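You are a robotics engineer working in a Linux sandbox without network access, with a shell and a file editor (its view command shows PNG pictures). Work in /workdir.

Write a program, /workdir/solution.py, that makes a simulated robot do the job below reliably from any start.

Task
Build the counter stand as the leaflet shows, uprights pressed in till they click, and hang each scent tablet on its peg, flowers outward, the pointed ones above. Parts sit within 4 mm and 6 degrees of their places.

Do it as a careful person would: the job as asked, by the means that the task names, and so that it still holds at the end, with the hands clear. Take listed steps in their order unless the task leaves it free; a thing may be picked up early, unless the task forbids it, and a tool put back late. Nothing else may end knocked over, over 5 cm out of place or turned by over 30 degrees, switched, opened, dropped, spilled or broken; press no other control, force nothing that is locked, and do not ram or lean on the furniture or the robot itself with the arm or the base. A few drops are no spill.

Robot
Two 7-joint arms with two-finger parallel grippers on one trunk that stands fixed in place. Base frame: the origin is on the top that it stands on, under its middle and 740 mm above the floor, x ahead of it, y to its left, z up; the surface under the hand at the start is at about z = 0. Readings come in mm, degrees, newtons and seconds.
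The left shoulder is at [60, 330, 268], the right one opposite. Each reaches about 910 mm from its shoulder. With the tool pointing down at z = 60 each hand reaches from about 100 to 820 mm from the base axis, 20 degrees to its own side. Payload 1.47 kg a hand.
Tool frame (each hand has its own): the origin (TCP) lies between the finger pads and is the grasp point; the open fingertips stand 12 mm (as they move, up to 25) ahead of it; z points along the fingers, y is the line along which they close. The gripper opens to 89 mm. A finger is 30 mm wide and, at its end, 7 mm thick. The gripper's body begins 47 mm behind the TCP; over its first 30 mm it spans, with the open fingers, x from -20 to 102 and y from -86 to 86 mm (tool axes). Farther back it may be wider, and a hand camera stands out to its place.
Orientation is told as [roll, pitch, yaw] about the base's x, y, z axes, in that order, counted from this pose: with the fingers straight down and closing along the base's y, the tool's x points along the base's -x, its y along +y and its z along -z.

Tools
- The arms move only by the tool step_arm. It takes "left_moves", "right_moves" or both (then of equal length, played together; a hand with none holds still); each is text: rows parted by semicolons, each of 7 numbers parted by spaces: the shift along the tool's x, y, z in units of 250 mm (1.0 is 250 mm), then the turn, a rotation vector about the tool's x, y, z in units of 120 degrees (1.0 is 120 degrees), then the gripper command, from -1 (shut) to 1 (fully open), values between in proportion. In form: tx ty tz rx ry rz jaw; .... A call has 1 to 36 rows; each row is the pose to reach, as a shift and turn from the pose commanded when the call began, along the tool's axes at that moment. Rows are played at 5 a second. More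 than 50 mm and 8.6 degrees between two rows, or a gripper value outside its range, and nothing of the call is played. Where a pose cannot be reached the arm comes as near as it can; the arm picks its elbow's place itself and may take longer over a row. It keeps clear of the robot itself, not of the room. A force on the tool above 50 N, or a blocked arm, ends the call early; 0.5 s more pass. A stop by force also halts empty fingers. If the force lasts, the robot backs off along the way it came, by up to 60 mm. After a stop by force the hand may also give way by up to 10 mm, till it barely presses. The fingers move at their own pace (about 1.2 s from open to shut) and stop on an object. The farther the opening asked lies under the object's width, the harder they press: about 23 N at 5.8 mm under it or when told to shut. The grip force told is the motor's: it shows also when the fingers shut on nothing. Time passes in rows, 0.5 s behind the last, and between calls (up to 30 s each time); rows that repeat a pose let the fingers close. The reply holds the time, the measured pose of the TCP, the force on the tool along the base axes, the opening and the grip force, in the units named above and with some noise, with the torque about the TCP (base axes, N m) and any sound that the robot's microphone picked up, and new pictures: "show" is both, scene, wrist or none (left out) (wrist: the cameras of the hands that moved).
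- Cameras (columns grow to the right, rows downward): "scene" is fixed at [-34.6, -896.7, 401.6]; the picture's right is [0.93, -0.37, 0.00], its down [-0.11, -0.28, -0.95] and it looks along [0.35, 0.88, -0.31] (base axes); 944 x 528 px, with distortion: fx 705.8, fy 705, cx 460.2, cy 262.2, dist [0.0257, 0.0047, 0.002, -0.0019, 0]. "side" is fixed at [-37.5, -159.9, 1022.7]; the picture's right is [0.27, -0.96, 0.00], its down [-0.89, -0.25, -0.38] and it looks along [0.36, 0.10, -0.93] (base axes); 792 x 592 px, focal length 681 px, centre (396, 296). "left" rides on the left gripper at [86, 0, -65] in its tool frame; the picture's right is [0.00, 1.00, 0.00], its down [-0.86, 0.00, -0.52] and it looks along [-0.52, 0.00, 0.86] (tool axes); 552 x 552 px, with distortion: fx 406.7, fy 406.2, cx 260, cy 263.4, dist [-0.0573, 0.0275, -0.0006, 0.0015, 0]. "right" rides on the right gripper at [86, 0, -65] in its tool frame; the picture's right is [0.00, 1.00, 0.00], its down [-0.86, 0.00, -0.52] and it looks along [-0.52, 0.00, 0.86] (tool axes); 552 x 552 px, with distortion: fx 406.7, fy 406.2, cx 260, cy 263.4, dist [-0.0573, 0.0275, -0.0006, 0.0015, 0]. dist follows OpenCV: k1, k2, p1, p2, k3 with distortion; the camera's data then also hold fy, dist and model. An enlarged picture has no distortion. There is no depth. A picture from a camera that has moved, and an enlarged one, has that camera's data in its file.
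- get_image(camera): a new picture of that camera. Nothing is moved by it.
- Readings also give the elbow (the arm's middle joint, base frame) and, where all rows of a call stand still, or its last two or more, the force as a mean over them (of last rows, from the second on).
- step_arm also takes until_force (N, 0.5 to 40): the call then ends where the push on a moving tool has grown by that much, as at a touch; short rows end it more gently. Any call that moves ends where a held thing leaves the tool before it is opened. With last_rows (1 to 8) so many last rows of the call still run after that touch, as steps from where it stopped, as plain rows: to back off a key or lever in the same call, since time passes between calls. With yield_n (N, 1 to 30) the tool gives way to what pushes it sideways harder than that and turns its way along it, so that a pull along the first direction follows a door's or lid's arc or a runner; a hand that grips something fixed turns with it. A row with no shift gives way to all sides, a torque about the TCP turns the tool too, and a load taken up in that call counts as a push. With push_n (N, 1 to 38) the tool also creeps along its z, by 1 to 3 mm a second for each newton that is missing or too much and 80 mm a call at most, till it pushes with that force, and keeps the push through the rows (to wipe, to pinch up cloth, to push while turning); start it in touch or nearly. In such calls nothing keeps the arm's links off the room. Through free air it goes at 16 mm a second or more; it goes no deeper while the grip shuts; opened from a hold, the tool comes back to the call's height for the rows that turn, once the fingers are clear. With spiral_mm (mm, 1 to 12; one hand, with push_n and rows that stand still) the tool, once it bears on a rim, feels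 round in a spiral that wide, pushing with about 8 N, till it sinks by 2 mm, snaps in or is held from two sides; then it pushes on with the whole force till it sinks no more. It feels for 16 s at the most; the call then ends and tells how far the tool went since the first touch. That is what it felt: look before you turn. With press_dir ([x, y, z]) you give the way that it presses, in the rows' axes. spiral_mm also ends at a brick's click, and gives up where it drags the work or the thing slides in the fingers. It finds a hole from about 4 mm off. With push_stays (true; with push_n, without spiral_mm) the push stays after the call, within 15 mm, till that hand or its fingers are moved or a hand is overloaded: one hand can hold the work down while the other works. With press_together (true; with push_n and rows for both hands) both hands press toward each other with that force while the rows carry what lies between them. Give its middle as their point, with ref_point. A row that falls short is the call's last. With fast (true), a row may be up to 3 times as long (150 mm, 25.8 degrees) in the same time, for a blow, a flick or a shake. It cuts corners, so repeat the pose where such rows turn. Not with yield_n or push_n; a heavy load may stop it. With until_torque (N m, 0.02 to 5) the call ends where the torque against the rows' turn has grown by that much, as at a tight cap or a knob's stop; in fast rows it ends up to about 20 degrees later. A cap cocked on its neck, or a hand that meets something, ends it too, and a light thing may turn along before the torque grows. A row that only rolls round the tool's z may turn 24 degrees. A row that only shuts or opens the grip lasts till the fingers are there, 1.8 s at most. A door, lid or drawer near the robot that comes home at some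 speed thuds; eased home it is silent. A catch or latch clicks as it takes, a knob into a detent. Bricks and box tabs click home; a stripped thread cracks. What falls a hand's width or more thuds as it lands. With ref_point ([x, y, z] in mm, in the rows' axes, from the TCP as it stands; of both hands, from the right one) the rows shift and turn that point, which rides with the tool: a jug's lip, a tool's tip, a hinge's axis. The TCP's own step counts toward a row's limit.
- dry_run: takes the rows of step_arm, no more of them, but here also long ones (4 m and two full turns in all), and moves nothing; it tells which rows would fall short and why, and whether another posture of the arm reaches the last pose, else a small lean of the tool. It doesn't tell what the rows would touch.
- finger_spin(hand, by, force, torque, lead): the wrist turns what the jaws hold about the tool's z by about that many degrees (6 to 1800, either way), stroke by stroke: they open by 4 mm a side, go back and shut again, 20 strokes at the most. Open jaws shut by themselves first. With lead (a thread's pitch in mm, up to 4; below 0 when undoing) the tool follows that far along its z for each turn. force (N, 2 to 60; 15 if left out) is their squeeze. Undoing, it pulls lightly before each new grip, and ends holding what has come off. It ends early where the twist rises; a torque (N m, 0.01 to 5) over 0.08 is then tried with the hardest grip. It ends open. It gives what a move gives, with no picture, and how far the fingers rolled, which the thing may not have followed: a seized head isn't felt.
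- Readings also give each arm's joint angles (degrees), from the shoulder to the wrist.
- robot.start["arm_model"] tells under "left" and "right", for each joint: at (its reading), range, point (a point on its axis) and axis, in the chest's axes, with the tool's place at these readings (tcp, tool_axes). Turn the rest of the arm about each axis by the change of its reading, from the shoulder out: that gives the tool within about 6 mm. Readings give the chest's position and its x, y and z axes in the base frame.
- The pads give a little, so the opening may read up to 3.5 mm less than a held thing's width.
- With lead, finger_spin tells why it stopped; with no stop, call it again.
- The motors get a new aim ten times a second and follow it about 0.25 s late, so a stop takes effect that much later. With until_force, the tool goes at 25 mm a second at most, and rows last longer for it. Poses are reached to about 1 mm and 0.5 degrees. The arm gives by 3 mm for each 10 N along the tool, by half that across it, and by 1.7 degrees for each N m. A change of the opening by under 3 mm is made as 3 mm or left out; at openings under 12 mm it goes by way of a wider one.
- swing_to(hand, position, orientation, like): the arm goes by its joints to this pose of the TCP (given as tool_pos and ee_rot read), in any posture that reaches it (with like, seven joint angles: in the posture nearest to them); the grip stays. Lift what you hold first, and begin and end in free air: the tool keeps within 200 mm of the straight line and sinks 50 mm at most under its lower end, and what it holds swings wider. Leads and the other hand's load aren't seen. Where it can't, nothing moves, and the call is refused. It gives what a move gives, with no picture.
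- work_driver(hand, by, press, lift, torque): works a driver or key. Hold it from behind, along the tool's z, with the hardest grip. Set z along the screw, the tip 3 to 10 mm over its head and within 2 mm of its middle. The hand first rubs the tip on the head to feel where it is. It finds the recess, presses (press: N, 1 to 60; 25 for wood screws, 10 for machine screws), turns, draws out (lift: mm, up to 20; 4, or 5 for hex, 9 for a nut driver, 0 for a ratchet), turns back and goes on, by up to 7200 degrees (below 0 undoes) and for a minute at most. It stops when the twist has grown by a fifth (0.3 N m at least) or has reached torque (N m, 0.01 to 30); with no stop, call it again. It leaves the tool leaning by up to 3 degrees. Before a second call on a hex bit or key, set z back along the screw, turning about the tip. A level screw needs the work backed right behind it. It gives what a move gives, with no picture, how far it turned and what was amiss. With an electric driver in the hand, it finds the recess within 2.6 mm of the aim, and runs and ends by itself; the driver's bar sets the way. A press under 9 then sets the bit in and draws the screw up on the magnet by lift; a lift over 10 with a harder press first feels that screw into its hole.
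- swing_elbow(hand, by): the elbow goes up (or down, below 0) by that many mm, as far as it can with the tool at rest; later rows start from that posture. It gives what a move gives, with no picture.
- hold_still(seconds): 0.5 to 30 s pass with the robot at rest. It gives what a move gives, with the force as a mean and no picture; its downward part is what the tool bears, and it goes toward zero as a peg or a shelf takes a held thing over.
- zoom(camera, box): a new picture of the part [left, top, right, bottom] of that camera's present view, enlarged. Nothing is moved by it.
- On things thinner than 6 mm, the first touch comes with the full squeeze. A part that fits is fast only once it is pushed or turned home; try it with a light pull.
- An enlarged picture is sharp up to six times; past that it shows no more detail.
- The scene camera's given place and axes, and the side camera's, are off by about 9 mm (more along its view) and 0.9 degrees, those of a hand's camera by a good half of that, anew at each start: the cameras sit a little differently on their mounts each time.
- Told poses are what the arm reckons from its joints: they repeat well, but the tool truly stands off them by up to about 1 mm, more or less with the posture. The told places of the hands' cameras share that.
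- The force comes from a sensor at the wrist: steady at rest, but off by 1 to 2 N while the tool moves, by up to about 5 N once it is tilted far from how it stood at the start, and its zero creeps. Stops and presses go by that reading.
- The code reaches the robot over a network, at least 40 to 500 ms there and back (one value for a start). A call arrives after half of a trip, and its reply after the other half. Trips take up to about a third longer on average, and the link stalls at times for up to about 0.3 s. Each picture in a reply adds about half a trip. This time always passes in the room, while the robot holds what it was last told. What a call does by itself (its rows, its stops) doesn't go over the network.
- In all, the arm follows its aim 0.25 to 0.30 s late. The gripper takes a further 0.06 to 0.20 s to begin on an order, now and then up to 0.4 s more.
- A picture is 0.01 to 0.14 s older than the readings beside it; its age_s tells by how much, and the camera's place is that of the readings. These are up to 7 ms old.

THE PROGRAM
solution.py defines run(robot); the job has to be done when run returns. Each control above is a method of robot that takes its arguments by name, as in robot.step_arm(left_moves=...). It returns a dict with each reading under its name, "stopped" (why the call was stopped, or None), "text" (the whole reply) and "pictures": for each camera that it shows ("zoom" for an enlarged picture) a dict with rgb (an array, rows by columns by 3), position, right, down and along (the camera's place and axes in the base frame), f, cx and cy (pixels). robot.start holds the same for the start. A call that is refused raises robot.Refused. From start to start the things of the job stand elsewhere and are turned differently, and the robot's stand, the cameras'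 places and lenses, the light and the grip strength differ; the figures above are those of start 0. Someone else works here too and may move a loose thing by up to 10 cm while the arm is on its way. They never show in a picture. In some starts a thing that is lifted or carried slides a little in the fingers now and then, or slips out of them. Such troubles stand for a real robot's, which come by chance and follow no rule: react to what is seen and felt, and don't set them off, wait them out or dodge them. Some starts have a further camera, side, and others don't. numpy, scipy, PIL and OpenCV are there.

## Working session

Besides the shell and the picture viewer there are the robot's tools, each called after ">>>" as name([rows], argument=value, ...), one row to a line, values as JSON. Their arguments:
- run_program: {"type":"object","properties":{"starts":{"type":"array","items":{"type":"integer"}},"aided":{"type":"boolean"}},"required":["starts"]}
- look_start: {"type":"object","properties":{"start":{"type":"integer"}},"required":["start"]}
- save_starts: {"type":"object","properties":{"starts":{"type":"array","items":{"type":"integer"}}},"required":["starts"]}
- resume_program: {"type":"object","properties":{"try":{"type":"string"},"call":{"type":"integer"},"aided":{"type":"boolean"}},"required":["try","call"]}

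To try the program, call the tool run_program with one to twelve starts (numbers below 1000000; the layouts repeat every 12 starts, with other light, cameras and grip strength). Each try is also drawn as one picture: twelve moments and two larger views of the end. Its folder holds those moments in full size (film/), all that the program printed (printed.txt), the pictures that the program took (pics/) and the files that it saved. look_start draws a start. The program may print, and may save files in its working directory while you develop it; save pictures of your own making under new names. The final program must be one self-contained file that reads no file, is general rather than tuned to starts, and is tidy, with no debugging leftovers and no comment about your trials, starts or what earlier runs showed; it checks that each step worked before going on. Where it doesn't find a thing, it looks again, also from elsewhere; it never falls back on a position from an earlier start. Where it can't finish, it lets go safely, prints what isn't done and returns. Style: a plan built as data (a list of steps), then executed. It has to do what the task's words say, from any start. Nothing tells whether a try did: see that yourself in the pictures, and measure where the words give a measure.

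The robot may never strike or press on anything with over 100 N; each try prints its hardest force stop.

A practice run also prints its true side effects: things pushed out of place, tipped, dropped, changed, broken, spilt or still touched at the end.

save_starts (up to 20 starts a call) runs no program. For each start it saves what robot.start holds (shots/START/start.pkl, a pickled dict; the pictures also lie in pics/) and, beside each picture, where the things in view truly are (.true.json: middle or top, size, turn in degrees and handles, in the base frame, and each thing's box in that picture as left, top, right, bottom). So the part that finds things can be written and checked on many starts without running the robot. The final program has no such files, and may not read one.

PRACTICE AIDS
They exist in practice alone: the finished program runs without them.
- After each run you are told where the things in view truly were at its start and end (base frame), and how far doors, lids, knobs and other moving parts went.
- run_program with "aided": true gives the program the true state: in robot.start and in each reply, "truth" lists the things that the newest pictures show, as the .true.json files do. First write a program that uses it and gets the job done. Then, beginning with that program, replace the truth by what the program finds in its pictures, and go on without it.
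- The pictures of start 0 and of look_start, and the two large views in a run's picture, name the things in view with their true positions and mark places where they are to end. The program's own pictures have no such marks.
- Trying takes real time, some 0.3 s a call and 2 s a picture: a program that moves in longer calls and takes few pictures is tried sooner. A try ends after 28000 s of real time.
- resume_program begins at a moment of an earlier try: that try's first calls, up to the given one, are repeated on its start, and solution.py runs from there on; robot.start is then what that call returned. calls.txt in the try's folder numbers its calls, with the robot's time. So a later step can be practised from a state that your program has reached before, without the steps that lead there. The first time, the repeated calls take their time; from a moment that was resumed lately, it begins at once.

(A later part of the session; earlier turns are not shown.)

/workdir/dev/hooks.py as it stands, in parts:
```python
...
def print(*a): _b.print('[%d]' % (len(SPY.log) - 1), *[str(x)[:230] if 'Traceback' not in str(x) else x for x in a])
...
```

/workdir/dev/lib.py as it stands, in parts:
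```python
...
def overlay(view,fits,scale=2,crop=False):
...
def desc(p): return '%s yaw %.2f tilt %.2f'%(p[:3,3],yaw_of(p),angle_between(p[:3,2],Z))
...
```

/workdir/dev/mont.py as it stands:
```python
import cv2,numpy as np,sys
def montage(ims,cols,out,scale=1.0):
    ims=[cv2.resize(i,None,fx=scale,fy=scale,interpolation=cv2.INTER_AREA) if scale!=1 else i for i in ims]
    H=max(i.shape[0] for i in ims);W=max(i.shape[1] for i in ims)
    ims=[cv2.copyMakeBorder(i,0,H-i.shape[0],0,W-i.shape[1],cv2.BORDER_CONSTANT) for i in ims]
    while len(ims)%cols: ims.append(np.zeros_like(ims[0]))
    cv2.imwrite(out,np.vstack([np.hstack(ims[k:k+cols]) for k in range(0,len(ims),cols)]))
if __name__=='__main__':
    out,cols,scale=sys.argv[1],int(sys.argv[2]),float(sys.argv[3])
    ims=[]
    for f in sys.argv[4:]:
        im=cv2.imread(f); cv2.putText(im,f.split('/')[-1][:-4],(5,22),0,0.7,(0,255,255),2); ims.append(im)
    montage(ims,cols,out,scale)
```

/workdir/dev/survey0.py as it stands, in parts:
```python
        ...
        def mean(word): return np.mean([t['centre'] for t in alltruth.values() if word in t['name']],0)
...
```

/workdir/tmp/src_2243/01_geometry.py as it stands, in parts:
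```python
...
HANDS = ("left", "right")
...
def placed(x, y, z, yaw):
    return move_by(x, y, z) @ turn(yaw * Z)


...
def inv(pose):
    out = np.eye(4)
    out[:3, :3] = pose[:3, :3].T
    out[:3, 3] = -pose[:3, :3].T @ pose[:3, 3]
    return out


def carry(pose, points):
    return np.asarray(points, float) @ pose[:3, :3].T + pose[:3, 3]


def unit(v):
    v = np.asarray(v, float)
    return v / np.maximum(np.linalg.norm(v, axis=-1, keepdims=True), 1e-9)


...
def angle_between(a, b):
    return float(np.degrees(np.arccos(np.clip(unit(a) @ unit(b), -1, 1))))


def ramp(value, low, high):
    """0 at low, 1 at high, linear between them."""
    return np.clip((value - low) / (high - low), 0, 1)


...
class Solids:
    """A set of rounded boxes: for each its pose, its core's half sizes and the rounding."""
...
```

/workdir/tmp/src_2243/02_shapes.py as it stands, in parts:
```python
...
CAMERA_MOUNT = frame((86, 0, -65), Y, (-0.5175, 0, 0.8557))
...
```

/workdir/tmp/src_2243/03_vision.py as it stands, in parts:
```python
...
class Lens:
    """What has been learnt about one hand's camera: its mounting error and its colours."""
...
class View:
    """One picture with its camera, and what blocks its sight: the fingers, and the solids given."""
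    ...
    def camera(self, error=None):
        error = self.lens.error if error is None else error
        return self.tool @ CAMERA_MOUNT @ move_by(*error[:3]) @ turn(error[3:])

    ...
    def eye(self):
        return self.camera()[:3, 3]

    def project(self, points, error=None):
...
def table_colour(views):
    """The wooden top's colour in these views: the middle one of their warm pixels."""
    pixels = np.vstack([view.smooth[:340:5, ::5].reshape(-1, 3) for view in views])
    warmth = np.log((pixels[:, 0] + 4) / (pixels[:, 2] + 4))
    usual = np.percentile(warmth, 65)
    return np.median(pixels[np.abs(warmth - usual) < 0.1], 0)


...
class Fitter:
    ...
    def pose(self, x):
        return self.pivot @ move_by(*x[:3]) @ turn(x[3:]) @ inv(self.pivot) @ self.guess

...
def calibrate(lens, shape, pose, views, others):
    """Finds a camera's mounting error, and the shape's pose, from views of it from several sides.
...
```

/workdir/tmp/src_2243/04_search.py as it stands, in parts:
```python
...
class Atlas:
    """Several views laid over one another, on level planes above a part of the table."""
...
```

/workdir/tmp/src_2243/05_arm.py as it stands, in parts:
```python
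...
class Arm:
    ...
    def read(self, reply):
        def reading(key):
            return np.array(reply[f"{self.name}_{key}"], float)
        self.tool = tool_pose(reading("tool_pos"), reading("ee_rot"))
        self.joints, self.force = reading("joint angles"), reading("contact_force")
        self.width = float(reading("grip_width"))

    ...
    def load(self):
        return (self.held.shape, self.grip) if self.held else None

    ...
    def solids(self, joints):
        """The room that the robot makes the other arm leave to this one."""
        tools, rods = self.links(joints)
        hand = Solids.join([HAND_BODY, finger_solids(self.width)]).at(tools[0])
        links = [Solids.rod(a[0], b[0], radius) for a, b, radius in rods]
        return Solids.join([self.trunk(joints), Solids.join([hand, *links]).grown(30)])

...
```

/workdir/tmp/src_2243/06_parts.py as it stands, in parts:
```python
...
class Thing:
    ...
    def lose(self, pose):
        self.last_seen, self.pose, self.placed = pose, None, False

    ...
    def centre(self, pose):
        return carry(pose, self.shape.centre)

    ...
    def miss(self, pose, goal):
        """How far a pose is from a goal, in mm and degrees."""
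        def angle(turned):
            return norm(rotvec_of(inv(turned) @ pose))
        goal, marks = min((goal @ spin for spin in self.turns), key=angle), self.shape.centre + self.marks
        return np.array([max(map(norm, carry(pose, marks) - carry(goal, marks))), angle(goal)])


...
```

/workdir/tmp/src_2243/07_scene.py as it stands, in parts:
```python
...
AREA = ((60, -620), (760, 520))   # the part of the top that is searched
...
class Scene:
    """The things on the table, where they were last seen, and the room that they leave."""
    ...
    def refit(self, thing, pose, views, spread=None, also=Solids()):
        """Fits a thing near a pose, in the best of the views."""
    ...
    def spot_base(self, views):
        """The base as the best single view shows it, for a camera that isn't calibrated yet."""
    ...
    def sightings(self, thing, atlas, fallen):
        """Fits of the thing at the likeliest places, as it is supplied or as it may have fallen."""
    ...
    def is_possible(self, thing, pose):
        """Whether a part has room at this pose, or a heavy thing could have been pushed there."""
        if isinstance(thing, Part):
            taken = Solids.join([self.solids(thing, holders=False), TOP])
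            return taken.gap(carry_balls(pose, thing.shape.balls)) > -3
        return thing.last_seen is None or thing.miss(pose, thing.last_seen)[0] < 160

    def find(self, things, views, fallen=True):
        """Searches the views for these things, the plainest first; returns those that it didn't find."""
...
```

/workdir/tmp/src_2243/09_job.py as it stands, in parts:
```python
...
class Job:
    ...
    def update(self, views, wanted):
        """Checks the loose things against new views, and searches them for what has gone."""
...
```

```bash
cd /workdir; export OMP_NUM_THREADS=1; cat > dev/t120.py <<'E'
exec(open('/workdir/dev/lib.py').read())
D='/workdir/runs/035_start190/pics/'
T={int(l.split()[0]):l.split()[1] for l in open(D+'../calls.txt')}
for f in sorted(glob.glob(D+'*.json')):
    k=int(f.split('/')[-1][:3])
    if 340<k<760:
        p=json.load(open(f)); e=np.array(p['position']); d=unit(np.array(p['along'])-0.1*np.array(p['down']))
        print(f.split('/')[-1][:-5],T[k],e.round(), (e-d*e[2]/d[2])[:2].round())
E
python3 dev/t120.py | paste - - | cut -c1-200
```

```text
341_left 862.7 [ 272. -219.  255.] [  81. -261.]	343_left 865.7 [ 272. -217.  145.] [ 164. -241.]
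354_left 883.3 [  89. -101.  427.] [ 163. -242.]	363_right 930.9 [ 266. -619.  253.] [ 125. -403.]
366_right 941.1 [ 251. -385.  381.] [ 239. -527.]	369_right 947.3 [  30. -535.  341.] [ 256. -516.]
372_right 953.4 [  94. -661.  346.] [ 249. -507.]	376_right 961.4 [ 335. -586.  253.] [  40. -495.]
379_right 967.6 [  87. -408.  354.] [ 253. -560.]	382_right 977.2 [  28. -536.  350.] [ 259. -548.]
384_right 983.6 [ 127. -719.  353.] [ 248. -528.]	387_right 992.0 [ 159. -487.  264.] [ 293. -590.]
393_right 1009.1 [  91. -420.  358.] [ 263. -569.]	398_right 1021.1 [ -11. -642.  303.] [ 280. -542.]
400_right 1026.5 [ 199. -794.  422.] [ 250. -531.]	404_right 1033.8 [  74. -140.  361.] [ 185. -219.]
408_right 1040.5 [-185. -388.  404.] [ 187. -216.]	412_right 1053.5 [ 166. -415.  539.] [ 184. -214.]
415_right 1058.6 [ 273. -190.  228.] [  27. -293.]	418_right 1065.5 [139. -36. 357.] [ 154. -265.]
421_right 1076.9 [-171. -206.  357.] [ 188. -244.]	430_right 1099.8 [  59. -369.  465.] [ 161. -230.]
437_left 1139.4 [ 285. -201.  227.] [  31. -282.]	441_left 1149.5 [108. -44. 358.] [ 166. -263.]
451_right 1171.5 [ 285. -198.  228.] [  30. -278.]	454_right 1207.5 [  80. -129.  392.] [ 168. -247.]
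456_right 1216.7 [ -86. -177.  417.] [ 181. -241.]	458_right 1219.7 [  15. -308.  463.] [ 171. -231.]
462_right 1228.4 [ 280. -203.  229.] [  29. -280.]	465_right 1234.9 [ 130. -110.  392.] [ 160. -255.]
467_right 1238.7 [ -82. -159.  417.] [ 178. -248.]	469_right 1241.1 [  59. -416.  570.] [ 164. -230.]
480_left 1267.9 [ 133. -133.  210.] [ 166. -290.]	486_left 1279.9 [121. -82. 463.] [ 164. -252.]
495_right 1296.9 [ 346. -456.  187.] [  56. -675.]	498_right 1300.3 [ 166. -288.  404.] [ 235. -535.]
501_right 1306.6 [  30. -472.  337.] [ 246. -528.]	503_right 1310.7 [  62. -699.  404.] [ 240. -514.]
507_right 1323.1 [ 314. -582.  260.] [ 109. -506.]	510_right 1329.3 [ 381. -195.  285.] [ 290. -213.]
512_right 1333.2 [ 380. -195.  176.] [ 324. -208.]	518_right 1342.4 [420. 104. 371.] [296. 103.]
521_right 1348.3 [436. 104. 263.] [350. 104.]	528_right 1363.1 [456. 105. 423.] [317. 104.]
539_left 1417.8 [ 243. -155.  292.] [ 192. -166.]	541_left 1420.9 [ 243. -155.  182.] [ 211. -163.]
547_left 1431.7 [406.  42. 381.] [336.  41.]	550_left 1440.2 [422.  42. 272.] [373.  42.]
557_left 1484.6 [436.  42. 429.] [355.  43.]	560_left 1491.4 [ 297. -145.  291.] [ 242. -156.]
562_left 1494.8 [ 297. -142.  182.] [ 264. -151.]	569_left 1511.6 [406. -19. 381.] [335. -20.]
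572_left 1546.7 [422. -19. 271.] [371. -20.]	579_left 1560.8 [435. -20. 429.] [357. -19.]
582_left 1564.9 [261. 397. 540.] [264. 395.]	584_left 1568.2 [284. 389. 498.] [480. 327.]
586_left 1571.3 [240. 102. 488.] [457.  23.]	588_left 1603.9 [210.  65. 539.] [187.  58.]
590_left 1606.9 [ 98. -64. 325.] [ 184. -253.]	596_left 1645.3 [ 223. -484.  297.] [ 227. -625.]
602_left 1656.7 [264. 330. 539.] [268. 326.]	604_left 1660.6 [313. 418. 499.] [500. 333.]
606_left 1668.0 [210.  44. 487.] [443.  32.]	608_left 1671.3 [216.  13. 539.] [193.   3.]
610_left 1674.3 [101.  47. 486.] [ 182. -250.]	619_right 1727.5 [ 373. -544.  175.] [ -32. -423.]
622_right 1734.4 [ 194. -391.  380.] [ 243. -524.]	625_right 1741.5 [  -7. -473.  404.] [ 255. -518.]
628_right 1745.1 [ 196. -641.  380.] [ 243. -508.]	631_right 1780.9 [ 314. -577.  272.] [  86. -509.]
633_right 1784.0 [ 315. -575.  163.] [ 178. -538.]	638_right 1794.0 [ 123. -475.  392.] [ 247. -552.]
643_right 1837.1 [ -32. -586.  303.] [ 273. -538.]	645_right 1842.2 [ 233. -704.  463.] [ 237. -532.]
648_right 1847.7 [ 71.  -4. 390.] [ 182. -226.]	651_right 1884.1 [-120. -314.  481.] [ 186. -221.]
653_right 1887.7 [ 146. -378.  432.] [ 181. -222.]	655_right 1892.3 [163. -41. 553.] [ 184. -248.]
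660_right 1902.8 [-118. -326.  494.] [ 195. -236.]	664_right 1910.3 [  22. -357.  553.] [ 190. -236.]
668_right 1916.5 [ 148. -555.  288.] [ 224. -554.]	671_right 1920.7 [ 182. -422.  393.] [ 205. -568.]
674_right 1932.4 [ -69. -548.  303.] [ 241. -557.]	676_right 1937.8 [  77. -654.  464.] [ 214. -547.]
679_right 1948.1 [ 238. -647.  231.] [ 234. -527.]	682_right 1954.4 [ 249. -311.  397.] [ 235. -563.]
686_right 1965.3 [ -71. -484.  488.] [ 241. -558.]	688_right 1968.6 [ 126. -672.  440.] [ 238. -553.]
691_right 2006.7 [ 269. -559.  271.] [ 158. -559.]	693_right 2009.9 [ 273. -555.  160.] [ 205. -555.]
697_right 2021.1 [  71. -451.  325.] [ 249. -556.]	700_right 2056.8 [ -20. -600.  272.] [ 252. -555.]
702_right 2063.6 [ 143. -676.  432.] [ 247. -553.]	705_right 2069.6 [ 168. -372.  325.] [ 235. -566.]
708_right 2078.9 [ -84. -504.  324.] [ 241. -565.]	710_right 2113.0 [ 102. -719.  326.] [ 236. -564.]
713_right 2118.2 [ 352. -574.  208.] [  94. -493.]	718_right 2133.6 [315. 388. 294.] [328. 336.]
720_right 2136.5 [317. 388. 184.] [325. 356.]	727_right 2183.1 [411. 128. 485.] [413.  40.]
730_right 2190.2 [411. 127. 357.] [414.  61.]	742_right 2241.5 [410. 115. 487.] [412.  24.]
746_right 2247.4 [ 198. -417.  379.] [ 235. -554.]	749_right 2252.0 [ -36. -571.  289.] [ 258. -543.]
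751_right 2254.3 [ 178. -666.  379.] [ 237. -537.]	754_right 2260.6 [ 130. -577.  261.] [ 446. -510.]
757_right 2266.7 [ 223. -416.  395.] [ 233. -563.]	759_right 2272.3 [  44. -457.  356.] [ 254. -561.]
```

```bash
cd /workdir; export OMP_NUM_THREADS=1; nproc; cat dev/hooks.py; cat > dev/r190.py <<'E'
exec(open('/workdir/dev/lib.py').read())
D='/workdir/runs/035_start190/pics/'
FILES={int(f.split('/')[-1][:3]):f[:-5] for f in sorted(glob.glob(D+'*.json')) if f.endswith(('left.json','right.json'))}
LENS={h:Lens() for h in HANDS}
def vw(k,width=88.7):
    f=FILES[k]; p=json.load(open(f+'.json')); p['rgb']=cv2.imread(f+'.png')[...,::-1]
    cam=np.eye(4); cam[:3,:3]=Rotation.from_matrix(np.c_[p['right'],p['down'],p['along']]).as_matrix(); cam[:3,3]=p['position']
    return View(p,LENS[f.split('_')[-1]],cam@inv(CAMERA_MOUNT),width)
E
cat > dev/t121.py <<'E'
exec(open('/workdir/dev/r190.py').read())
print([(k,FILES[k].split('_')[-1][0]) for k in FILES if k<70])
v=vw(366)
for px in ((100,188),(300,166),(540,140)):
    r=carry(v.camera(),np.r_[(np.array(px)-v.middle)/v.focal,1])-v.eye; print(v.eye-r*v.eye[2]/r[2])
import glob
ys=[]
for f in glob.glob('/workdir/shots/*/pics/*scene.true.json')+glob.glob('/workdir/shots/*/*scene.true.json'):
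    t=json.load(open(f)); t=t if isinstance(t,list) else t.get('things',t)
    c=np.array([x['centre'][:2] for x in t if 'centre' in x]); ys.append((c[:,1].min(),c[:,1].max(),c[:,0].min(),c[:,0].max()))
ys=np.array(ys); print(len(ys),ys.min(0),ys.max(0))
E
python3 dev/t121.py; sed -n 1,215p src/08_planning.py
```

```text
1


# ---- development only: logs every call
import pickle as _pickle, time as _time, traceback as _tb, builtins as _b, sys as _sys, base64 as _b64
np.set_printoptions(suppress=True, precision=1, linewidth=220)
_RESUME = None
class _Spy:
    def __init__(s, robot):
        s._r = robot; s.start = robot.start; s.Refused = robot.Refused; s.log = []; s.last = robot.start; s.rec = {}; s.states = {}
        s.log.append(('start', {}, s._slim(robot.start)))
    def _slim(s, r):
        r = dict(r); r['pictures'] = {k: dict(p, rgb=cv2.imencode('.png', np.asarray(p['rgb'], np.uint8))[1]) for k, p in r.get('pictures', {}).items() if k not in ('scene', 'side')}
        return r
    def __getattr__(s, name):
        def call(**kw):
            try: r = getattr(s._r, name)(**kw)
            except s.Refused as e:
                s.log.append((name, kw, str(e))); raise
            s.log.append((name, kw, s._slim(r))); s.last = {**s.last, **r}
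            if name == 'swing_to':
                d = np.array(r[kw['hand'] + '_joint angles']) - kw['like']
                if np.abs(d).max() > 15: print('   swing off', np.array(kw['like']), d)
            return r
        return call
def print(*a): _b.print('[%d]' % (len(SPY.log) - 1), *[str(x)[:230] if 'Traceback' not in str(x) else x for x in a])
_look, _recover, _carry_out, _init, _plan, _run = Rig.look, Job.recover, Job.carry_out, Job.__init__, build_plan, run
def _spy_look(rig, arm, **kw):
    v = _look(rig, arm, **kw); S = JOB.scene; f = _sys._getframe(1)
    SPY.rec[len(SPY.log) - 1] = dict(arm=arm.name, width=arm.width, error=arm.lens.error.copy(), table=arm.lens.table, held=arm.held and arm.held.name, grip=arm.grip,
        things={t.name: (t.pose, t.placed) for t in S.things}, surveyed=S.surveyed, caller=f.f_code.co_name, tool=arm.tool, part=getattr(f.f_locals.get('part'), 'name', None))
    return v
def _state(job):
    S = job.scene
    return copy.deepcopy(dict(step=STEP, surveyed=S.surveyed, back=S.base.back, 
        start={k: v for k, v in SPY.start.items() if k in ('arm_model', 'chest axes', 'chest position')},
        calls=sum(not isinstance(r, str) for _, _, r in SPY.log) - 1,
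        things={t.name: dict({k: v for k, v in vars(t).items() if k in ('pose', 'placed', 'secure', 'home', 'last_seen')}, stand=(t.stand.poses, t.stand.halves, t.stand.radii)) for t in S.things},
        arms={a.name: dict({k: getattr(a, k) for k in ('aim', 'opening', 'grip', 'pinch', 'way_out', 'resting')}, held=a.held and a.held.name, lens=vars(a.lens)) for a in job.rig.arms}))
def _spy_recover(job):
    SPY.states[len(SPY.log) - 1] = _state(job); return _recover(job)
def _spy_carry_out(job, step):
    global STEP
    STEP = step.title; return _carry_out(job, step)
def _spy_init(job, robot):
    global JOB
    JOB = job
    if _RESUME: robot.start = {**_RESUME['start'], **robot.start}
    _init(job, robot)
    if _RESUME:
        R, S = _RESUME, job.scene; by = {t.name: t for t in S.things}
        S.surveyed, S.base.back = R['surveyed'], R['back']
        for n, p in R.get('last_seen', {}).items(): by[n].last_seen = move_by(*p - by[n].shape.centre)
        for n, d in R['things'].items(): vars(by[n]).update(d, stand=Solids(*d['stand']))
        for a in job.rig.arms:
            d = dict(R['arms'][a.name]); vars(a.lens).update(d.pop('lens')); vars(a).update(d, held=by.get(d['held']))
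def build_plan(job):
    steps = _plan(job)
    if _RESUME:
        k = [s.title for s in steps].index(_RESUME['step']); steps = steps[k:k + _RESUME['count']]
    return steps
Rig.look, Job.recover, Job.carry_out, Job.__init__ = _spy_look, _spy_recover, _spy_carry_out, _spy_init
def run(robot):
    global SPY
    SPY = _Spy(robot); t = _time.process_time()
    try: _run(SPY)
    except Exception: print(_tb.format_exc())
    print('robot time', SPY.last['time_s'], 'cpu', round(_time.process_time() - t))
    for name, what in (('log', SPY.log), ('rec', SPY.rec), ('states', SPY.states)): _pickle.dump(what, open(name + '.pkl', 'wb'))
[(0, 'r'), (9, 'l'), (11, 'l'), (14, 'l'), (16, 'l'), (19, 'l'), (23, 'l'), (26, 'l'), (28, 'l'), (39, 'r'), (41, 'r'), (45, 'r'), (47, 'r'), (50, 'r'), (52, 'r'), (55, 'r'), (58, 'r'), (61, 'r'), (63, 'r')]
[  89.57 -477.57    0.  ]
[ 280.85 -473.92    0.  ]
[ 498.92 -470.12    0.  ]
32 [-456.  179.   93.  462.] [-205.  393.  222.  617.]


# ---------------------------------------------------------------- choosing grasps and ways

HOVER_HEIGHTS = (25, 65, 110)
LEAST_GAP = 1.0
LEVEL = 0.1   # the most that the fingers may point upward
DRAG_LENGTHS = (50, 80, 120, 170, 240)
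DRAG_TILTS = (*((0, pitch) for pitch in (-25, 25, -45, 45, 62)), *((roll, 0) for roll in (-25, 25, -45, 45, -55, 55)))


@dataclass
class Way:
    """Straight moves of the tool that begin and end in free air, and the posture to begin in."""
    cost: float
    joints: np.ndarray
    poses: list
    part_pose: np.ndarray


def backed_off(part, grip, tool):
    """The tool's pose drawn back along the fingers till they are clear of the part."""
    balls = carry_balls(grip, part.shape.balls)
    near = balls[np.abs(balls[:, 0]) < 16 + balls[:, 3] + 20]
    return tool @ move_by(0, 0, (near[:, 2] - near[:, 3]).min() - 35)


def pressing(point, angles):
    """The tool's pose in which the lowest edge of the shut fingertips is at a point."""
    tool = tool_pose(point, angles)
    return tool @ move_by(*np.sign(tool[2, :2].round(2)) * (15.5, 7), -fingertip(0))


class Planner:
    """Finds ways for the arms that keep clear of what the scene holds."""

    def __init__(self, rig, scene):
        self.rig, self.scene = rig, scene
        self.daring = 0.0   # grows with each setback, so that the next choices are other ones

    def whim(self):
        return self.daring * self.rig.random.normal()

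    def room(self, arm, *without):
        other = self.rig.other(arm)
        return Solids.join([self.scene.room(*without), TOP, other.solids(PARKED)])

    def easiest_posture(self, arm, poses, room):
        """The easiest posture with the tool at one of the poses, of which earlier ones are preferred."""
        hand = arm.hand(arm.width, arm.load)
        options = [(arm.strain(joints) + 0.5 * rank + self.whim(), joints, pose)
                   for rank, pose in enumerate(poses) for joints in arm.postures(pose)]
        for _, joints, pose in sorted(options, key=lambda option: option[0]):
            if next(arm.gaps(joints, room, hand)) > 15:
                return joints, pose
        raise NoWay("the arm can't get there")

    def best_way(self, arm, options, room, hands):
        """Of (clearance, poses, part's pose), the best that the arm can follow, from as far as it can.

        The way begins and ends some way up, or else back along the fingers; hands are the
        balls that fill the hand as it comes and as it goes.
        """
        def promise(option):
            strain = min(map(arm.strain, arm.postures(option[1][0])), default=np.inf)
            return strain - min(option[0], 8) + self.whim()
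        for gap, poses, part_pose in sorted(options, key=promise)[:10]:
            for outward in (Z, -poses[0][:3, 2]):
                way = None
                for height in HOVER_HEIGHTS:
                    whole = [shifted(poses[0], height * outward), *poses, shifted(poses[-1], height * outward)]
                    if min(hand_gap(hands[0], whole[:2], room), hand_gap(hands[1], whole[-2:], room)) < 2:
                        break
                    path = line_up(arm, whole, room)
                    if path is None or way and arm.strain(path) > way.cost + min(gap, 8) + 2:
                        break
                    way = Way(arm.strain(path) - min(gap, 8), path[0], whole, part_pose)
                if way:
                    return way
        return None

    def way_to_take(self, arm, part, pose, grasp):
        """The way to a grasp of the part at this pose, and out again with it."""
        room, grip, options = self.room(arm, part), inv(grasp.tool), []
        with_part = Solids.join([room, part.shape.solids.at(pose)])
        hands = arm.hand(grasp.opening), arm.hand(grasp.width, (part.shape, grip))
        seated = part.miss(pose, part.goal)[0] < 22
        out = [part.goal[:3, :3] @ offset for offset in part.way_in[::-1]] if seated else [35 * Z]
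        for turned in (pose @ spin for spin in part.turns):
            tool = turned @ grasp.tool
            if tool[2, 2] > LEVEL:
                continue
            near = backed_off(part, grip, tool)
            gap = hand_gap(hands[0], [near, tool], with_part)
            if gap > LEAST_GAP:
                options.append((gap, [near, tool, *(shifted(tool, shift) for shift in out)], turned))
        return self.best_way(arm, options, room, hands)

    def way_to_leave(self, arm, part, grip, width, goal, way_in):
        """The way to bring a held part to a goal by these offsets, and to go from it."""
        room, options = self.room(arm, part), []
        with_part = Solids.join([room, part.shape.solids.at(goal)])
        hands = arm.hand(width, (part.shape, grip)), arm.hand(width + part.release)
        for turned in (goal @ spin for spin in part.turns):
            poses = [shifted(turned @ inv(grip), goal[:3, :3] @ offset) for offset in way_in]
            if poses[-1][2, 2] > LEVEL:
                continue
            away = backed_off(part, grip, poses[-1])
            gap = hand_gap(hands[1], [away, poses[-1]], with_part)
            if gap > 0:
                gap = min(gap + 1, hand_gap(arm.hand(width), poses, room), hand_gap(hands[0], poses[:2], room) + 5)
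            if gap > LEAST_GAP:
                options.append((gap, [*poses, away], turned))
        return self.best_way(arm, options, room, hands)

    def way_to_seat(self, arm, part, grip, width):
        return self.way_to_leave(arm, part, grip, width, part.goal, part.way_in)

    def choose(self, part):
        """An arm, a grasp and the way to it, with the test that a stopover has to pass.

        Best is a grasp that reaches the seat. Else the part is first set down so that one
        does, or at least so that its top, or else its front, can be got at.
        """
        @functools.cache
        def to_seat(arm, grasp):
            return self.way_to_seat(arm, part, inv(grasp.tool), grasp.width)

        @functools.cache
        def takes(unusual):
            return [(grasp.cost + way.cost + 4 * arm.resting + self.whim(), arm, grasp, way)
                    for arm, grasp in pairs if (grasp.cost >= UNUSUAL) == unusual
                    and (way := self.way_to_take(arm, part, part.pose, grasp))]

        def mountable(pose):
            return any(to_seat(arm, grasp) and self.way_to_take(arm, part, pose, grasp)
                       for arm, grasp in pairs if grasp.cost < UNUSUAL)

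        def open_from(side):
            return lambda pose: any(self.way_to_take(arm, part, pose, grasp)
                                    for arm, grasp in pairs if grasp.tool[:3, 2] @ side < -0.6)
        pairs = sorted(itertools.product(self.rig.arms, part.grasps), key=lambda pair: pair[1].cost)
        for suits, unusual in itertools.product((mountable, open_from(Z), open_from(-Y)), (False, True)):
            direct = [(cost + to_seat(arm, grasp).cost, arm, grasp, way)
                      for cost, arm, grasp, way in takes(unusual) if to_seat(arm, grasp)]
            for _, arm, grasp, way in sorted(direct or takes(unusual), key=lambda take: take[0]):
                if direct or self.way_to_stopover(arm, part, inv(grasp.tool), grasp.width, suits):
                    return arm, grasp, way, suits
        raise NoWay("no grasp was found that leads to its place")

    def drags(self, part):
        """The level shifts that are open to the part, first those that leave it with the most room."""
        room = Solids.join([self.scene.room(part), *(arm.column for arm in self.rig.arms)])
        balls = carry_balls(part.pose, part.shape.balls)

        def is_open(shift):
            return all(room.gap(balls + (*shift[:2] * t, 1.5, 0)) > -1.5 for t in np.linspace(0.05, 1, 20))

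        def worth(shift):
            return min(room.gap(balls + (*shift[:2], z, 0)) for z in (-25, 60, 130)) - 0.1 * norm(shift)
        shifts = [length * slanted(X, Z, yaw) for length in DRAG_LENGTHS for yaw in range(0, 360, 15)]
        return sorted(filter(is_open, shifts), key=lambda shift: self.whim() - worth(shift))

    def way_to_drag(self, part):
        """An arm, and its way to draw the part into the open with shut fingertips on its top."""
        balls = carry_balls(part.pose, part.shape.balls)
        drop = min(balls[:, 2] - balls[:, 3])
        for shift, arm in itertools.product(self.drags(part)[:24], self.rig.arms):
            ahead = part.centre(part.pose) + 12 * unit(shift)
            *ball, radius = min(balls, key=lambda ball: norm((ball[:3] - ahead)[:2]) - ball[2])
            room, shut, options = self.room(arm, part), arm.hand(0), []
            for tilt, yaw in itertools.product(DRAG_TILTS, range(0, 360, 30)):
                start = pressing(ball + radius * Z, (*tilt, yaw))
                poses = [shifted(start, offset) for offset in (8 * Z, 0 * Z, shift, shift + 45 * Z)]
                gap = hand_gap(shut, [*poses[:3], shifted(poses[2], -drop * Z)][::-1], room)
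                if gap > 2:
                    options.append((gap, poses, shifted(part.pose, shift - drop * Z)))
            way = self.best_way(arm, options, room, (shut, arm.hand(FULL_OPENING)))
            if way and any(self.way_to_take(either, part, way.part_pose, grasp)
                           for grasp in part.grasps for either in self.rig.arms):
                return arm, way
        return None, None

    def free_spots(self, arm, part):
        """Places on the table with plenty of room about them, the handiest for the arm first."""
        room, handy = self.scene.room(part), arm.shoulder * (1, 0.6, 0) + 300 * X
        radius = norm(part.shape.centre) + 10
        spots = [np.array([x, y, 0.0]) for x in range(180, 600, 30) for y in range(-390, 400, 30)
                 if np.hypot(x - arm.shoulder[0], abs(y) - abs(arm.shoulder[1])) > 170]
        gaps = [room.gap(np.array([[*spot[:2], z, radius] for z in (20, 120)])) for spot in spots]
        chosen = []
        costs = [norm(spot - handy) - 8 * (gap + self.whim()) for spot, gap in zip(spots, gaps)]
        for spot, gap in ((spots[k], gaps[k]) for k in np.argsort(costs)):
            if gap > 10 and all(norm(spot - other) > 100 for other in chosen):
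                chosen.append(spot)
        return chosen[:4]

    def way_to_stopover(self, arm, part, grip, width, suits=None):
        """The way to put a held part back into its holder or down on the table, in a pose that suits.

        If any pose will do, the last resort is to lower it as it hangs under the hand.
        """
        rests = part.stopovers()
        if suits is None:
            hanging = tool_pose((0, 0, 0), (0, 0, 0))
            balls = carry_balls(hanging, arm.hand(width, (part.shape, grip)))
            rests.append(shifted(hanging @ grip, (2 - min(balls[:, 2] - balls[:, 3])) * Z))
        poses = [placed(*spot, yaw) @ rest for rest in rests
                 for spot in self.free_spots(arm, part) for yaw in (-90, -45, -135, 0, 180, 45, 135, 90)]
        goals = [(pose, [pose[2, :3] * z for z in (50, 8, 0)]) for pose in poses]
        for goal, way_in in [(part.home, part.way_in)] * (part.home is not None) + goals:
            way = self.way_to_leave(arm, part, grip, width, goal, way_in)
            if way and (suits is None or suits(goal)):
                return way
        return None
```

```bash
cd /workdir; export OMP_NUM_THREADS=1; cat > dev/t122.py <<'E'
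exec(open('/workdir/dev/r190.py').read())
t0=time.time()
S=Scene()
for h,ks in (('left',(9,11,14,16,19,23,26,28)),('right',(39,41,45,47,50,52,55,58))):
    V=[vw(k) for k in ks]; LENS[h].table=table_colour(V[:4])
    if S.base.pose is None: S.spot_base(V[:4])
    S.base.pose=calibrate(LENS[h],S.base.shape,S.base.pose,V,S.solids(S.base)); print(h,LENS[h].error,desc(S.base.pose),time.time()-t0)
S.base.back=S.base.pose[:3,1]
V=[vw(k) for k in (9,11,14,16,19,23,26,28,39,41,45,47,50,52,55,58,61,63)]
print([t.name for t in S.find([S.leaflet,*S.parts],V,fallen=False)],time.time()-t0)
for t in S.things: print(t.name,desc(t.pose))
pickle.dump(({h:vars(l) for h,l in LENS.items()},{t.name:(t.pose,(t.stand.poses,t.stand.halves,t.stand.radii)) for t in S.things}),open('/workdir/tmp/s190.pkl','wb'))
E
python3 dev/t122.py; cat >> dev/r190.py <<'E'
def scene190():
    L,P=pickle.load(open('/workdir/tmp/s190.pkl','rb'))
    for h in L: vars(LENS[h]).update(L[h])
    S=Scene(); S.surveyed=True; S.by={t.name:t for t in S.things}
    for t in S.things: t.pose,t.stand=P[t.name][0],Solids(*P[t.name][1])
    S.base.back=S.base.pose[:3,1]
    for p in S.parts[:10]: p.pose=p.goal; p.placed=True
    return S
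E
cat > dev/t123.py <<'E'
exec(open('/workdir/dev/r190.py').read())
S=scene190(); p=S.by['purple pointed tablet']; p.lose(placed(163,-242,-31,0))
for ks in ((354,),(366,369,372),(379,382,384),(393,398,400),(404,408,412),(418,421,430),(441,),(454,456,458),(465,467,469),(486,),(498,501,503)):
    V=[vw(k) for k in ks]; t0=time.time(); p.pose=None
    A=Atlas(V,*AREA); F=[f for f in S.sightings(p,A,True)]
    print(ks,round(time.time()-t0))
    for f in sorted(F,key=lambda f:-f.trust*f.share**.5)[:4]: print('   ',p.centre(f.pose),'tilt %.0f'%angle_between(f.pose[:3,2],Z),'score %.2f tint %.2f share %.2f n %d trust %.2f'%(f.score,f.tint,f.share,len(f.matches),f.trust),S.is_possible(p,f.pose),[round(float((c*ramp(abs(o),1.8,.8))[e.outline].mean()),2) for e,o,c in f.matches])
E
timeout 400 python3 dev/t123.py
```

```text
left [ 8.33 -1.89 -5.54 -0.5   0.29  0.03] [368.67  73.4   -0.25] yaw -89.95 tilt 0.00 5.848259925842285
right [ 3.99  3.65 -1.18  0.39 -0.12  0.33] [369.48  72.63   0.17] yaw -90.00 tilt 0.00 9.379364252090454
[] 41.53507733345032
base [369.48  72.63   0.17] yaw -90.00 tilt 0.00
leaflet [548.48 -92.2    0.65] yaw -84.12 tilt 0.15
left tall upright [572.93 308.86   7.67] yaw -48.00 tilt 0.22
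right tall upright [553.58 361.56   7.6 ] yaw 132.00 tilt 0.18
left short upright [505.03 344.24   8.23] yaw -120.00 tilt 0.17
right short upright [524.39 291.69   8.31] yaw -60.00 tilt 0.20
plain rail [161.84 113.22   0.4 ] yaw 57.91 tilt 0.12
slotted rail [488.39  85.09   0.34] yaw -86.92 tilt 0.07
pink arched tablet [ 268.76 -219.71    6.3 ] yaw -77.28 tilt 0.44
yellow arched tablet [ 149.89 -176.38    6.33] yaw -77.78 tilt 0.16
blue arched tablet [ 305.2  -141.88    6.49] yaw -77.34 tilt 0.93
green arched tablet [ 215.83 -231.23    6.32] yaw -76.97 tilt 0.59
purple pointed tablet [ 164.86 -242.65    6.28] yaw -77.37 tilt 0.21
green pointed tablet [ 320.55 -208.12    6.31] yaw -77.27 tilt 0.26
pink pointed tablet [ 201.79 -164.95    6.25] yaw -77.64 tilt 0.17
yellow pointed tablet [ 254.18 -153.1     6.29] yaw -77.32 tilt 0.16
header sign [326.15 348.96   5.44] yaw -77.34 tilt 0.24
(354,) 12
    [ 237.23 -517.16   25.49] tilt 89 score 0.92 tint 0.94 share 1.00 n 1 trust 0.70 True [0.95]
    [ 225.19 -522.9    20.19] tilt 61 score 0.90 tint 0.95 share 1.00 n 1 trust 0.68 False [0.93]
    [ 225.73 -482.49   57.79] tilt 134 score 0.88 tint 0.92 share 1.00 n 1 trust 0.66 True [0.89]
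    [ 234.05 -497.22   43.42] tilt 136 score 0.87 tint 0.93 share 1.00 n 1 trust 0.65 True [0.9]
(366, 369, 372) 30
    [ 183.2  -241.07   23.35] tilt 90 score 0.99 tint 0.94 share 0.51 n 2 trust 0.99 True [0.99, 1.0]
    [ 237.35 -546.49   33.33] tilt 98 score 0.61 tint 0.91 share 1.00 n 3 trust 0.61 True [0.77, 0.61, 0.5]
    [ 173.17 -274.07   45.85] tilt 29 score 0.76 tint 0.67 share 0.63 n 2 trust 0.76 True [0.77, 0.87]
    [ 260.13 -556.37   33.58] tilt 34 score 0.60 tint 0.69 share 1.00 n 3 trust 0.60 True [0.7, 0.54, 0.62]
(379, 382, 384) 34
    [ 233.46 -557.06   14.08] tilt 88 score 0.62 tint 0.94 share 1.00 n 3 trust 0.62 True [0.62, 0.54, 0.61]
    [ 259.35 -561.31   33.  ] tilt 34 score 0.62 tint 0.75 share 1.00 n 3 trust 0.62 True [0.53, 0.94, 0.45]
    [ 201.98 -555.52   23.08] tilt 40 score 0.61 tint 0.71 share 1.00 n 3 trust 0.61 False [0.65, 0.46, 0.78]
    [ 233.55 -557.     13.95] tilt 89 score 0.60 tint 0.95 share 1.00 n 3 trust 0.60 True [0.61, 0.53, 0.6]
(393, 398, 400) 30
    [ 183.84 -238.96   21.44] tilt 89 score 0.86 tint 0.92 share 1.00 n 2 trust 0.86 True [0.89, 0.78]
    [ 183.66 -239.45   21.8 ] tilt 90 score 0.85 tint 0.93 share 1.00 n 2 trust 0.85 True [0.87, 0.79]
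    [ 182.97 -216.86    4.93] tilt 90 score 0.84 tint 0.91 share 1.00 n 2 trust 0.84 True [0.91, 0.37]
    [ 183.85 -218.91    4.84] tilt 90 score 0.75 tint 0.62 share 1.00 n 2 trust 0.75 True [0.71, 0.83]
(404, 408, 412) 24
    [ 184.   -241.12   23.72] tilt 89 score 0.60 tint 0.72 share 1.00 n 3 trust 0.60 True [0.78, 0.67, 0.25]
    [ 183.99 -241.19   23.58] tilt 89 score 0.60 tint 0.72 share 1.00 n 3 trust 0.60 True [0.78, 0.67, 0.25]
    [ 184.   -241.18   23.59] tilt 89 score 0.59 tint 0.72 share 1.00 n 3 trust 0.59 True [0.78, 0.65, 0.25]
    [ 184.01 -241.17   23.54] tilt 89 score 0.59 tint 0.72 share 1.00 n 3 trust 0.59 True [0.77, 0.64, 0.23]
(418, 421, 430) 28
    [ 183.99 -240.64   23.37] tilt 90 score 0.68 tint 0.69 share 1.00 n 3 trust 0.68 True [0.85, 0.29, 0.82]
    [ 184.03 -240.78   23.16] tilt 90 score 0.67 tint 0.69 share 1.00 n 3 trust 0.67 True [0.82, 0.31, 0.85]
    [ 184.02 -240.77   23.18] tilt 90 score 0.67 tint 0.68 share 1.00 n 3 trust 0.67 True [0.82, 0.31, 0.84]
    [ 182.39 -238.51   26.32] tilt 25 score 0.53 tint 0.64 share 1.00 n 3 trust 0.53 False [0.45, 0.86, 0.44]
(441,) 14
    [ 221.04 -519.67   35.42] tilt 128 score 0.95 tint 0.93 share 1.00 n 1 trust 0.73 True [0.96]
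    [ 221.16 -520.6    35.64] tilt 61 score 0.90 tint 0.94 share 1.00 n 1 trust 0.68 True [0.92]
    [ 236.72 -511.04   25.02] tilt 90 score 0.87 tint 0.93 share 1.00 n 1 trust 0.65 True [0.9]
    [ 183.04 -239.32   25.17] tilt 91 score 0.87 tint 0.85 share 1.00 n 1 trust 0.65 True [0.88]
(454, 456, 458) 30
    [ 184.03 -241.06   22.98] tilt 89 score 0.76 tint 0.90 share 1.00 n 3 trust 0.76 True [0.78, 0.73, 0.76]
    [ 184.05 -241.06   22.98] tilt 89 score 0.76 tint 0.90 share 1.00 n 3 trust 0.76 True [0.78, 0.73, 0.76]
    [ 184.05 -241.06   22.96] tilt 89 score 0.76 tint 0.90 share 1.00 n 3 trust 0.76 True [0.78, 0.72, 0.76]
    [ 183.39 -240.74   24.85] tilt 90 score 0.74 tint 0.89 share 1.00 n 3 trust 0.74 True [0.78, 0.73, 0.73]
(465, 467, 469) 31
    [ 183.9  -241.06   23.19] tilt 90 score 0.74 tint 0.85 share 1.00 n 3 trust 0.74 True [0.79, 0.79, 0.57]
    [ 183.9  -241.07   23.18] tilt 90 score 0.74 tint 0.85 share 1.00 n 3 trust 0.74 True [0.79, 0.79, 0.56]
    [ 183.9  -241.07   23.18] tilt 90 score 0.74 tint 0.85 share 1.00 n 3 trust 0.74 True [0.79, 0.79, 0.56]
    [ 183.96 -241.02   23.36] tilt 88 score 0.74 tint 0.85 share 1.00 n 3 trust 0.74 True [0.79, 0.79, 0.58]
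(486,) 11
    [ 231.69 -523.25   19.84] tilt 88 score 0.91 tint 0.88 share 1.00 n 1 trust 0.69 True [0.93]
    [ 239.46 -522.25   20.56] tilt 64 score 0.91 tint 0.91 share 1.00 n 1 trust 0.69 False [0.89]
    [ 219.72 -497.48   40.15] tilt 142 score 0.86 tint 0.58 share 1.00 n 1 trust 0.64 True [0.85]
    [ 226.21 -521.13   22.  ] tilt 58 score 0.86 tint 0.89 share 1.00 n 1 trust 0.64 False [0.87]
(498, 501, 503) 30
    [ 239.64 -544.37   23.64] tilt 87 score 0.62 tint 0.92 share 1.00 n 3 trust 0.62 True [0.45, 0.85, 0.72]
    [ 234.41 -547.89   34.91] tilt 90 score 0.62 tint 0.87 share 1.00 n 3 trust 0.62 True [0.51, 0.79, 0.66]
    [ 218.19 -572.04   41.42] tilt 158 score 0.60 tint 0.73 share 1.00 n 3 trust 0.60 True [0.77, 0.52, 0.63]
    [ 233.78 -560.39   22.83] tilt 95 score 0.59 tint 0.85 share 1.00 n 3 trust 0.59 True [0.61, 0.65, 0.5]
```

```bash
cd /workdir; export OMP_NUM_THREADS=1; cat > dev/t124.py <<'E'
exec(open('/workdir/dev/r190.py').read())
S=scene190(); p=S.by['purple pointed tablet']; p.lose(placed(163,-242,-31,0))
V=[vw(k) for k in (454,456,458)]; S.find([p],V); true=p.pose; print(p.centre(true),true[:3,:3])
pickle.dump(true,open('/workdir/tmp/true190.pkl','wb'))
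ims=[]
for k in (415,437,451,462,480):
  for w in (56,76):
    v=vw(k,w); f=S.refit(p,true,[v]); print(k,w,p.centre(f.pose),'score %.2f tint %.2f share %.2f'%(f.score,f.tint,f.share),p.miss(f.pose,true), v.project(p.centre(true)), v.tool[:3,3], v.tool[:3,2])
  ims.append(overlay(v,[f],1))
v=V[0]; ims.append(overlay(v,[S.refit(p,true,[v])],1))
cv2.imwrite('/workdir/tmp/h190.png',np.vstack([np.hstack(ims[:3]),np.hstack(ims[3:])]))
E
python3 dev/t124.py; awk '$1>=408 && $1<=486' runs/035_start190/calls.txt | tr '\n' ';' | cut -c1-2200; sed -n 1,110p src/01_geometry.py | grep -n "def \|class "; grep -n "def hides" -A22 src/01_geometry.py
```

```text
[ 184.03 -241.06   22.97] [[ 0.25  0.01  0.97]
 [-0.97  0.    0.25]
 [ 0.   -1.    0.01]]
415 56 [ 183.42 -241.04   23.02] score 0.88 tint 0.96 share 0.69 [0.61 0.85] [276.64  41.37] [ 176.47 -230.65  203.66] [-0.38 -0.16 -0.91]
415 76 [ 183.42 -241.04   23.02] score 0.88 tint 0.96 share 0.69 [0.61 0.85] [276.64  41.37] [ 176.47 -230.65  203.66] [-0.38 -0.16 -0.91]
437 56 [ 183.41 -240.21   22.94] score 0.96 tint 0.91 share 0.86 [1.06 0.71] [256.35  60.79] [ 184.88 -233.02  202.81] [-0.39 -0.12 -0.91]
437 76 [ 183.41 -240.21   22.94] score 0.96 tint 0.91 share 0.86 [1.06 0.71] [256.35  60.79] [ 184.88 -233.02  202.81] [-0.39 -0.12 -0.91]
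451 56 [ 183.89 -240.86   23.14] score 0.98 tint 0.97 share 0.81 [0.3  0.83] [272.65  54.09] [ 184.43 -229.45  204.07] [-0.39 -0.12 -0.91]
451 76 [ 183.89 -240.86   23.14] score 0.98 tint 0.97 share 0.81 [0.3  0.83] [272.65  54.09] [ 184.43 -229.45  204.07] [-0.39 -0.12 -0.91]
462 56 [ 183.52 -240.85   23.17] score 0.93 tint 0.97 share 0.72 [0.59 1.11] [267.95  47.44] [ 180.28 -233.42  203.92] [-0.38 -0.12 -0.92]
462 76 [ 183.52 -240.85   23.17] score 0.93 tint 0.97 share 0.72 [0.59 1.11] [267.95  47.44] [ 180.28 -233.42  203.92] [-0.38 -0.12 -0.92]
480 56 [ 183.38 -240.46   22.88] score 0.94 tint 0.84 share 1.00 [0.89 0.49] [293.73 184.28] [ 153.55 -228.85  164.32] [ 0.04 -0.2  -0.98]
480 76 [ 183.38 -240.46   22.88] score 0.94 tint 0.84 share 1.00 [0.89 0.49] [293.73 184.28] [ 153.55 -228.85  164.32] [ 0.04 -0.2  -0.98]
408 1040.5 s step_arm;409 1047.3 s step_arm;410 1048.5 s swing_to;411 1052.6 s swing_to;412 1053.5 s step_arm;413 1055.6 s step_arm;414 1057.7 s swing_to;415 1058.6 s step_arm;416 1061.5 s swing_to;417 1062.5 s step_arm;418 1065.5 s swing_to;419 1066.4 s step_arm;420 1074.4 s step_arm;421 1076.9 s swing_to;422 1079.2 s swing_to;423 1082.3 s swing_to;424 1084.8 s swing_to;425 1087.6 s swing_to;426 1090.1 s swing_to;427 1092.7 s swing_to;428 1095.2 s swing_to;429 1096.9 s step_arm;430 1099.8 s step_arm;431 1101.0 s swing_to;432 1102.8 s swing_to;433 1105.3 s swing_to;434 1108.0 s swing_to;435 1109.0 s step_arm;436 1136.3 s step_arm;437 1139.4 s swing_to;438 1141.7 s swing_to;439 1143.9 s swing_to;440 1146.9 s swing_to;441 1149.5 s swing_to;442 1151.9 s swing_to;443 1152.9 s step_arm;444 1155.4 s step_arm;445 1159.7 s swing_to;446 1160.7 s step_arm;447 1164.9 s swing_to;448 1167.4 s swing_to;449 1168.4 s step_arm;450 1170.5 s swing_to;451 1171.5 s step_arm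;452 1203.5 s step_arm;453 1206.5 s swing_to;454 1207.5 s step_arm;455 1213.2 s step_arm;456 1216.7 s swing_to;457 1217.7 s step_arm;458 1219.7 s step_arm;459 1220.7 s step_arm;460 1224.2 s step_arm;461 1226.2 s step_arm;462 1228.4 s step_arm;463 1230.1 s step_arm;464 1233.1 s swing_to;465 1234.9 s step_arm;466 1237.2 s step_arm;467 1238.7 s step_arm;468 1239.6 s step_arm;469 1241.1 s step_arm;470 1242.1 s step_arm;471 1245.6 s step_arm;472 1247.0 s step_arm;473 1248.3 s step_arm;474 1251.5 s step_arm;475 1252.4 s step_arm;476 1258.2 s step_arm;477 1260.3 s swing_to;478 1263.0 s swing_to;479 1265.1 s swing_to;480 1267.9 s swing_to;481 1270.6 s swing_to;482 1273.4 s swing_to;483 1275.3 s swing_to;484 1276.9 s swing_to;485 1277.9 s step_arm;486 1279.9 s step_arm;
27:def move_by(x=0.0, y=0.0, z=0.0):
33:def turn(rotvec, about=(0, 0, 0)):
41:def placed(x, y, z, yaw):
45:def shifted(pose, shift):
50:def frame(origin, x_axis, z_axis):
58:def inv(pose):
65:def carry(pose, points):
69:def unit(v):
74:def norm(v):
78:def rotvec_of(pose):
82:def yaw_of(pose):
86:def angle_between(a, b):
90:def ramp(value, low, high):
98:def tool_pose(position, angles):
104:def tool_angles(pose):
108:class Solids:
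158:    def hides(self, points, eye, rounding=1.0, margin=0.0):
159-        """Which points lie behind a box as seen from the eye."""
160-        if not len(self.radii) or not len(points):
161-            return np.zeros(len(points), bool)
162-        half = np.maximum(self.halves + rounding * self.radii[:, None] + margin, 0)[:, None]
163-        start = self.local(points)
164-        way = self.local(eye[None]) - start
165-        way = np.where(np.abs(way) < 1e-9, 1e-9, way)
166-        a, b = (-half - start) / way, (half - start) / way
167-        enter, leave = np.minimum(a, b).max(-1), np.maximum(a, b).min(-1)
168-        return ((enter < leave) & (leave > 0) & (enter < 1)).any(0)
169-
170-    def balls(self, largest=20.0):
171-        """Balls that fill the boxes."""
172-        out = []
173-        for pose, half, radius in zip(self.poses, self.halves, self.radii):
174-            size = half + radius
175-            r = max(min(size.min(), largest), radius)
176-            axes = [np.linspace(r - s, s - r, int(np.ceil(2 * (s - r) / max(1.3 * r, 7))) + 1)
177-                    if s > r + 0.3 else [0.0] for s in size]
178-            centres = carry(pose, list(itertools.product(*axes)))
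179-            out.append(np.column_stack([centres, np.full(len(centres), r)]))
180-        return np.vstack(out)
```

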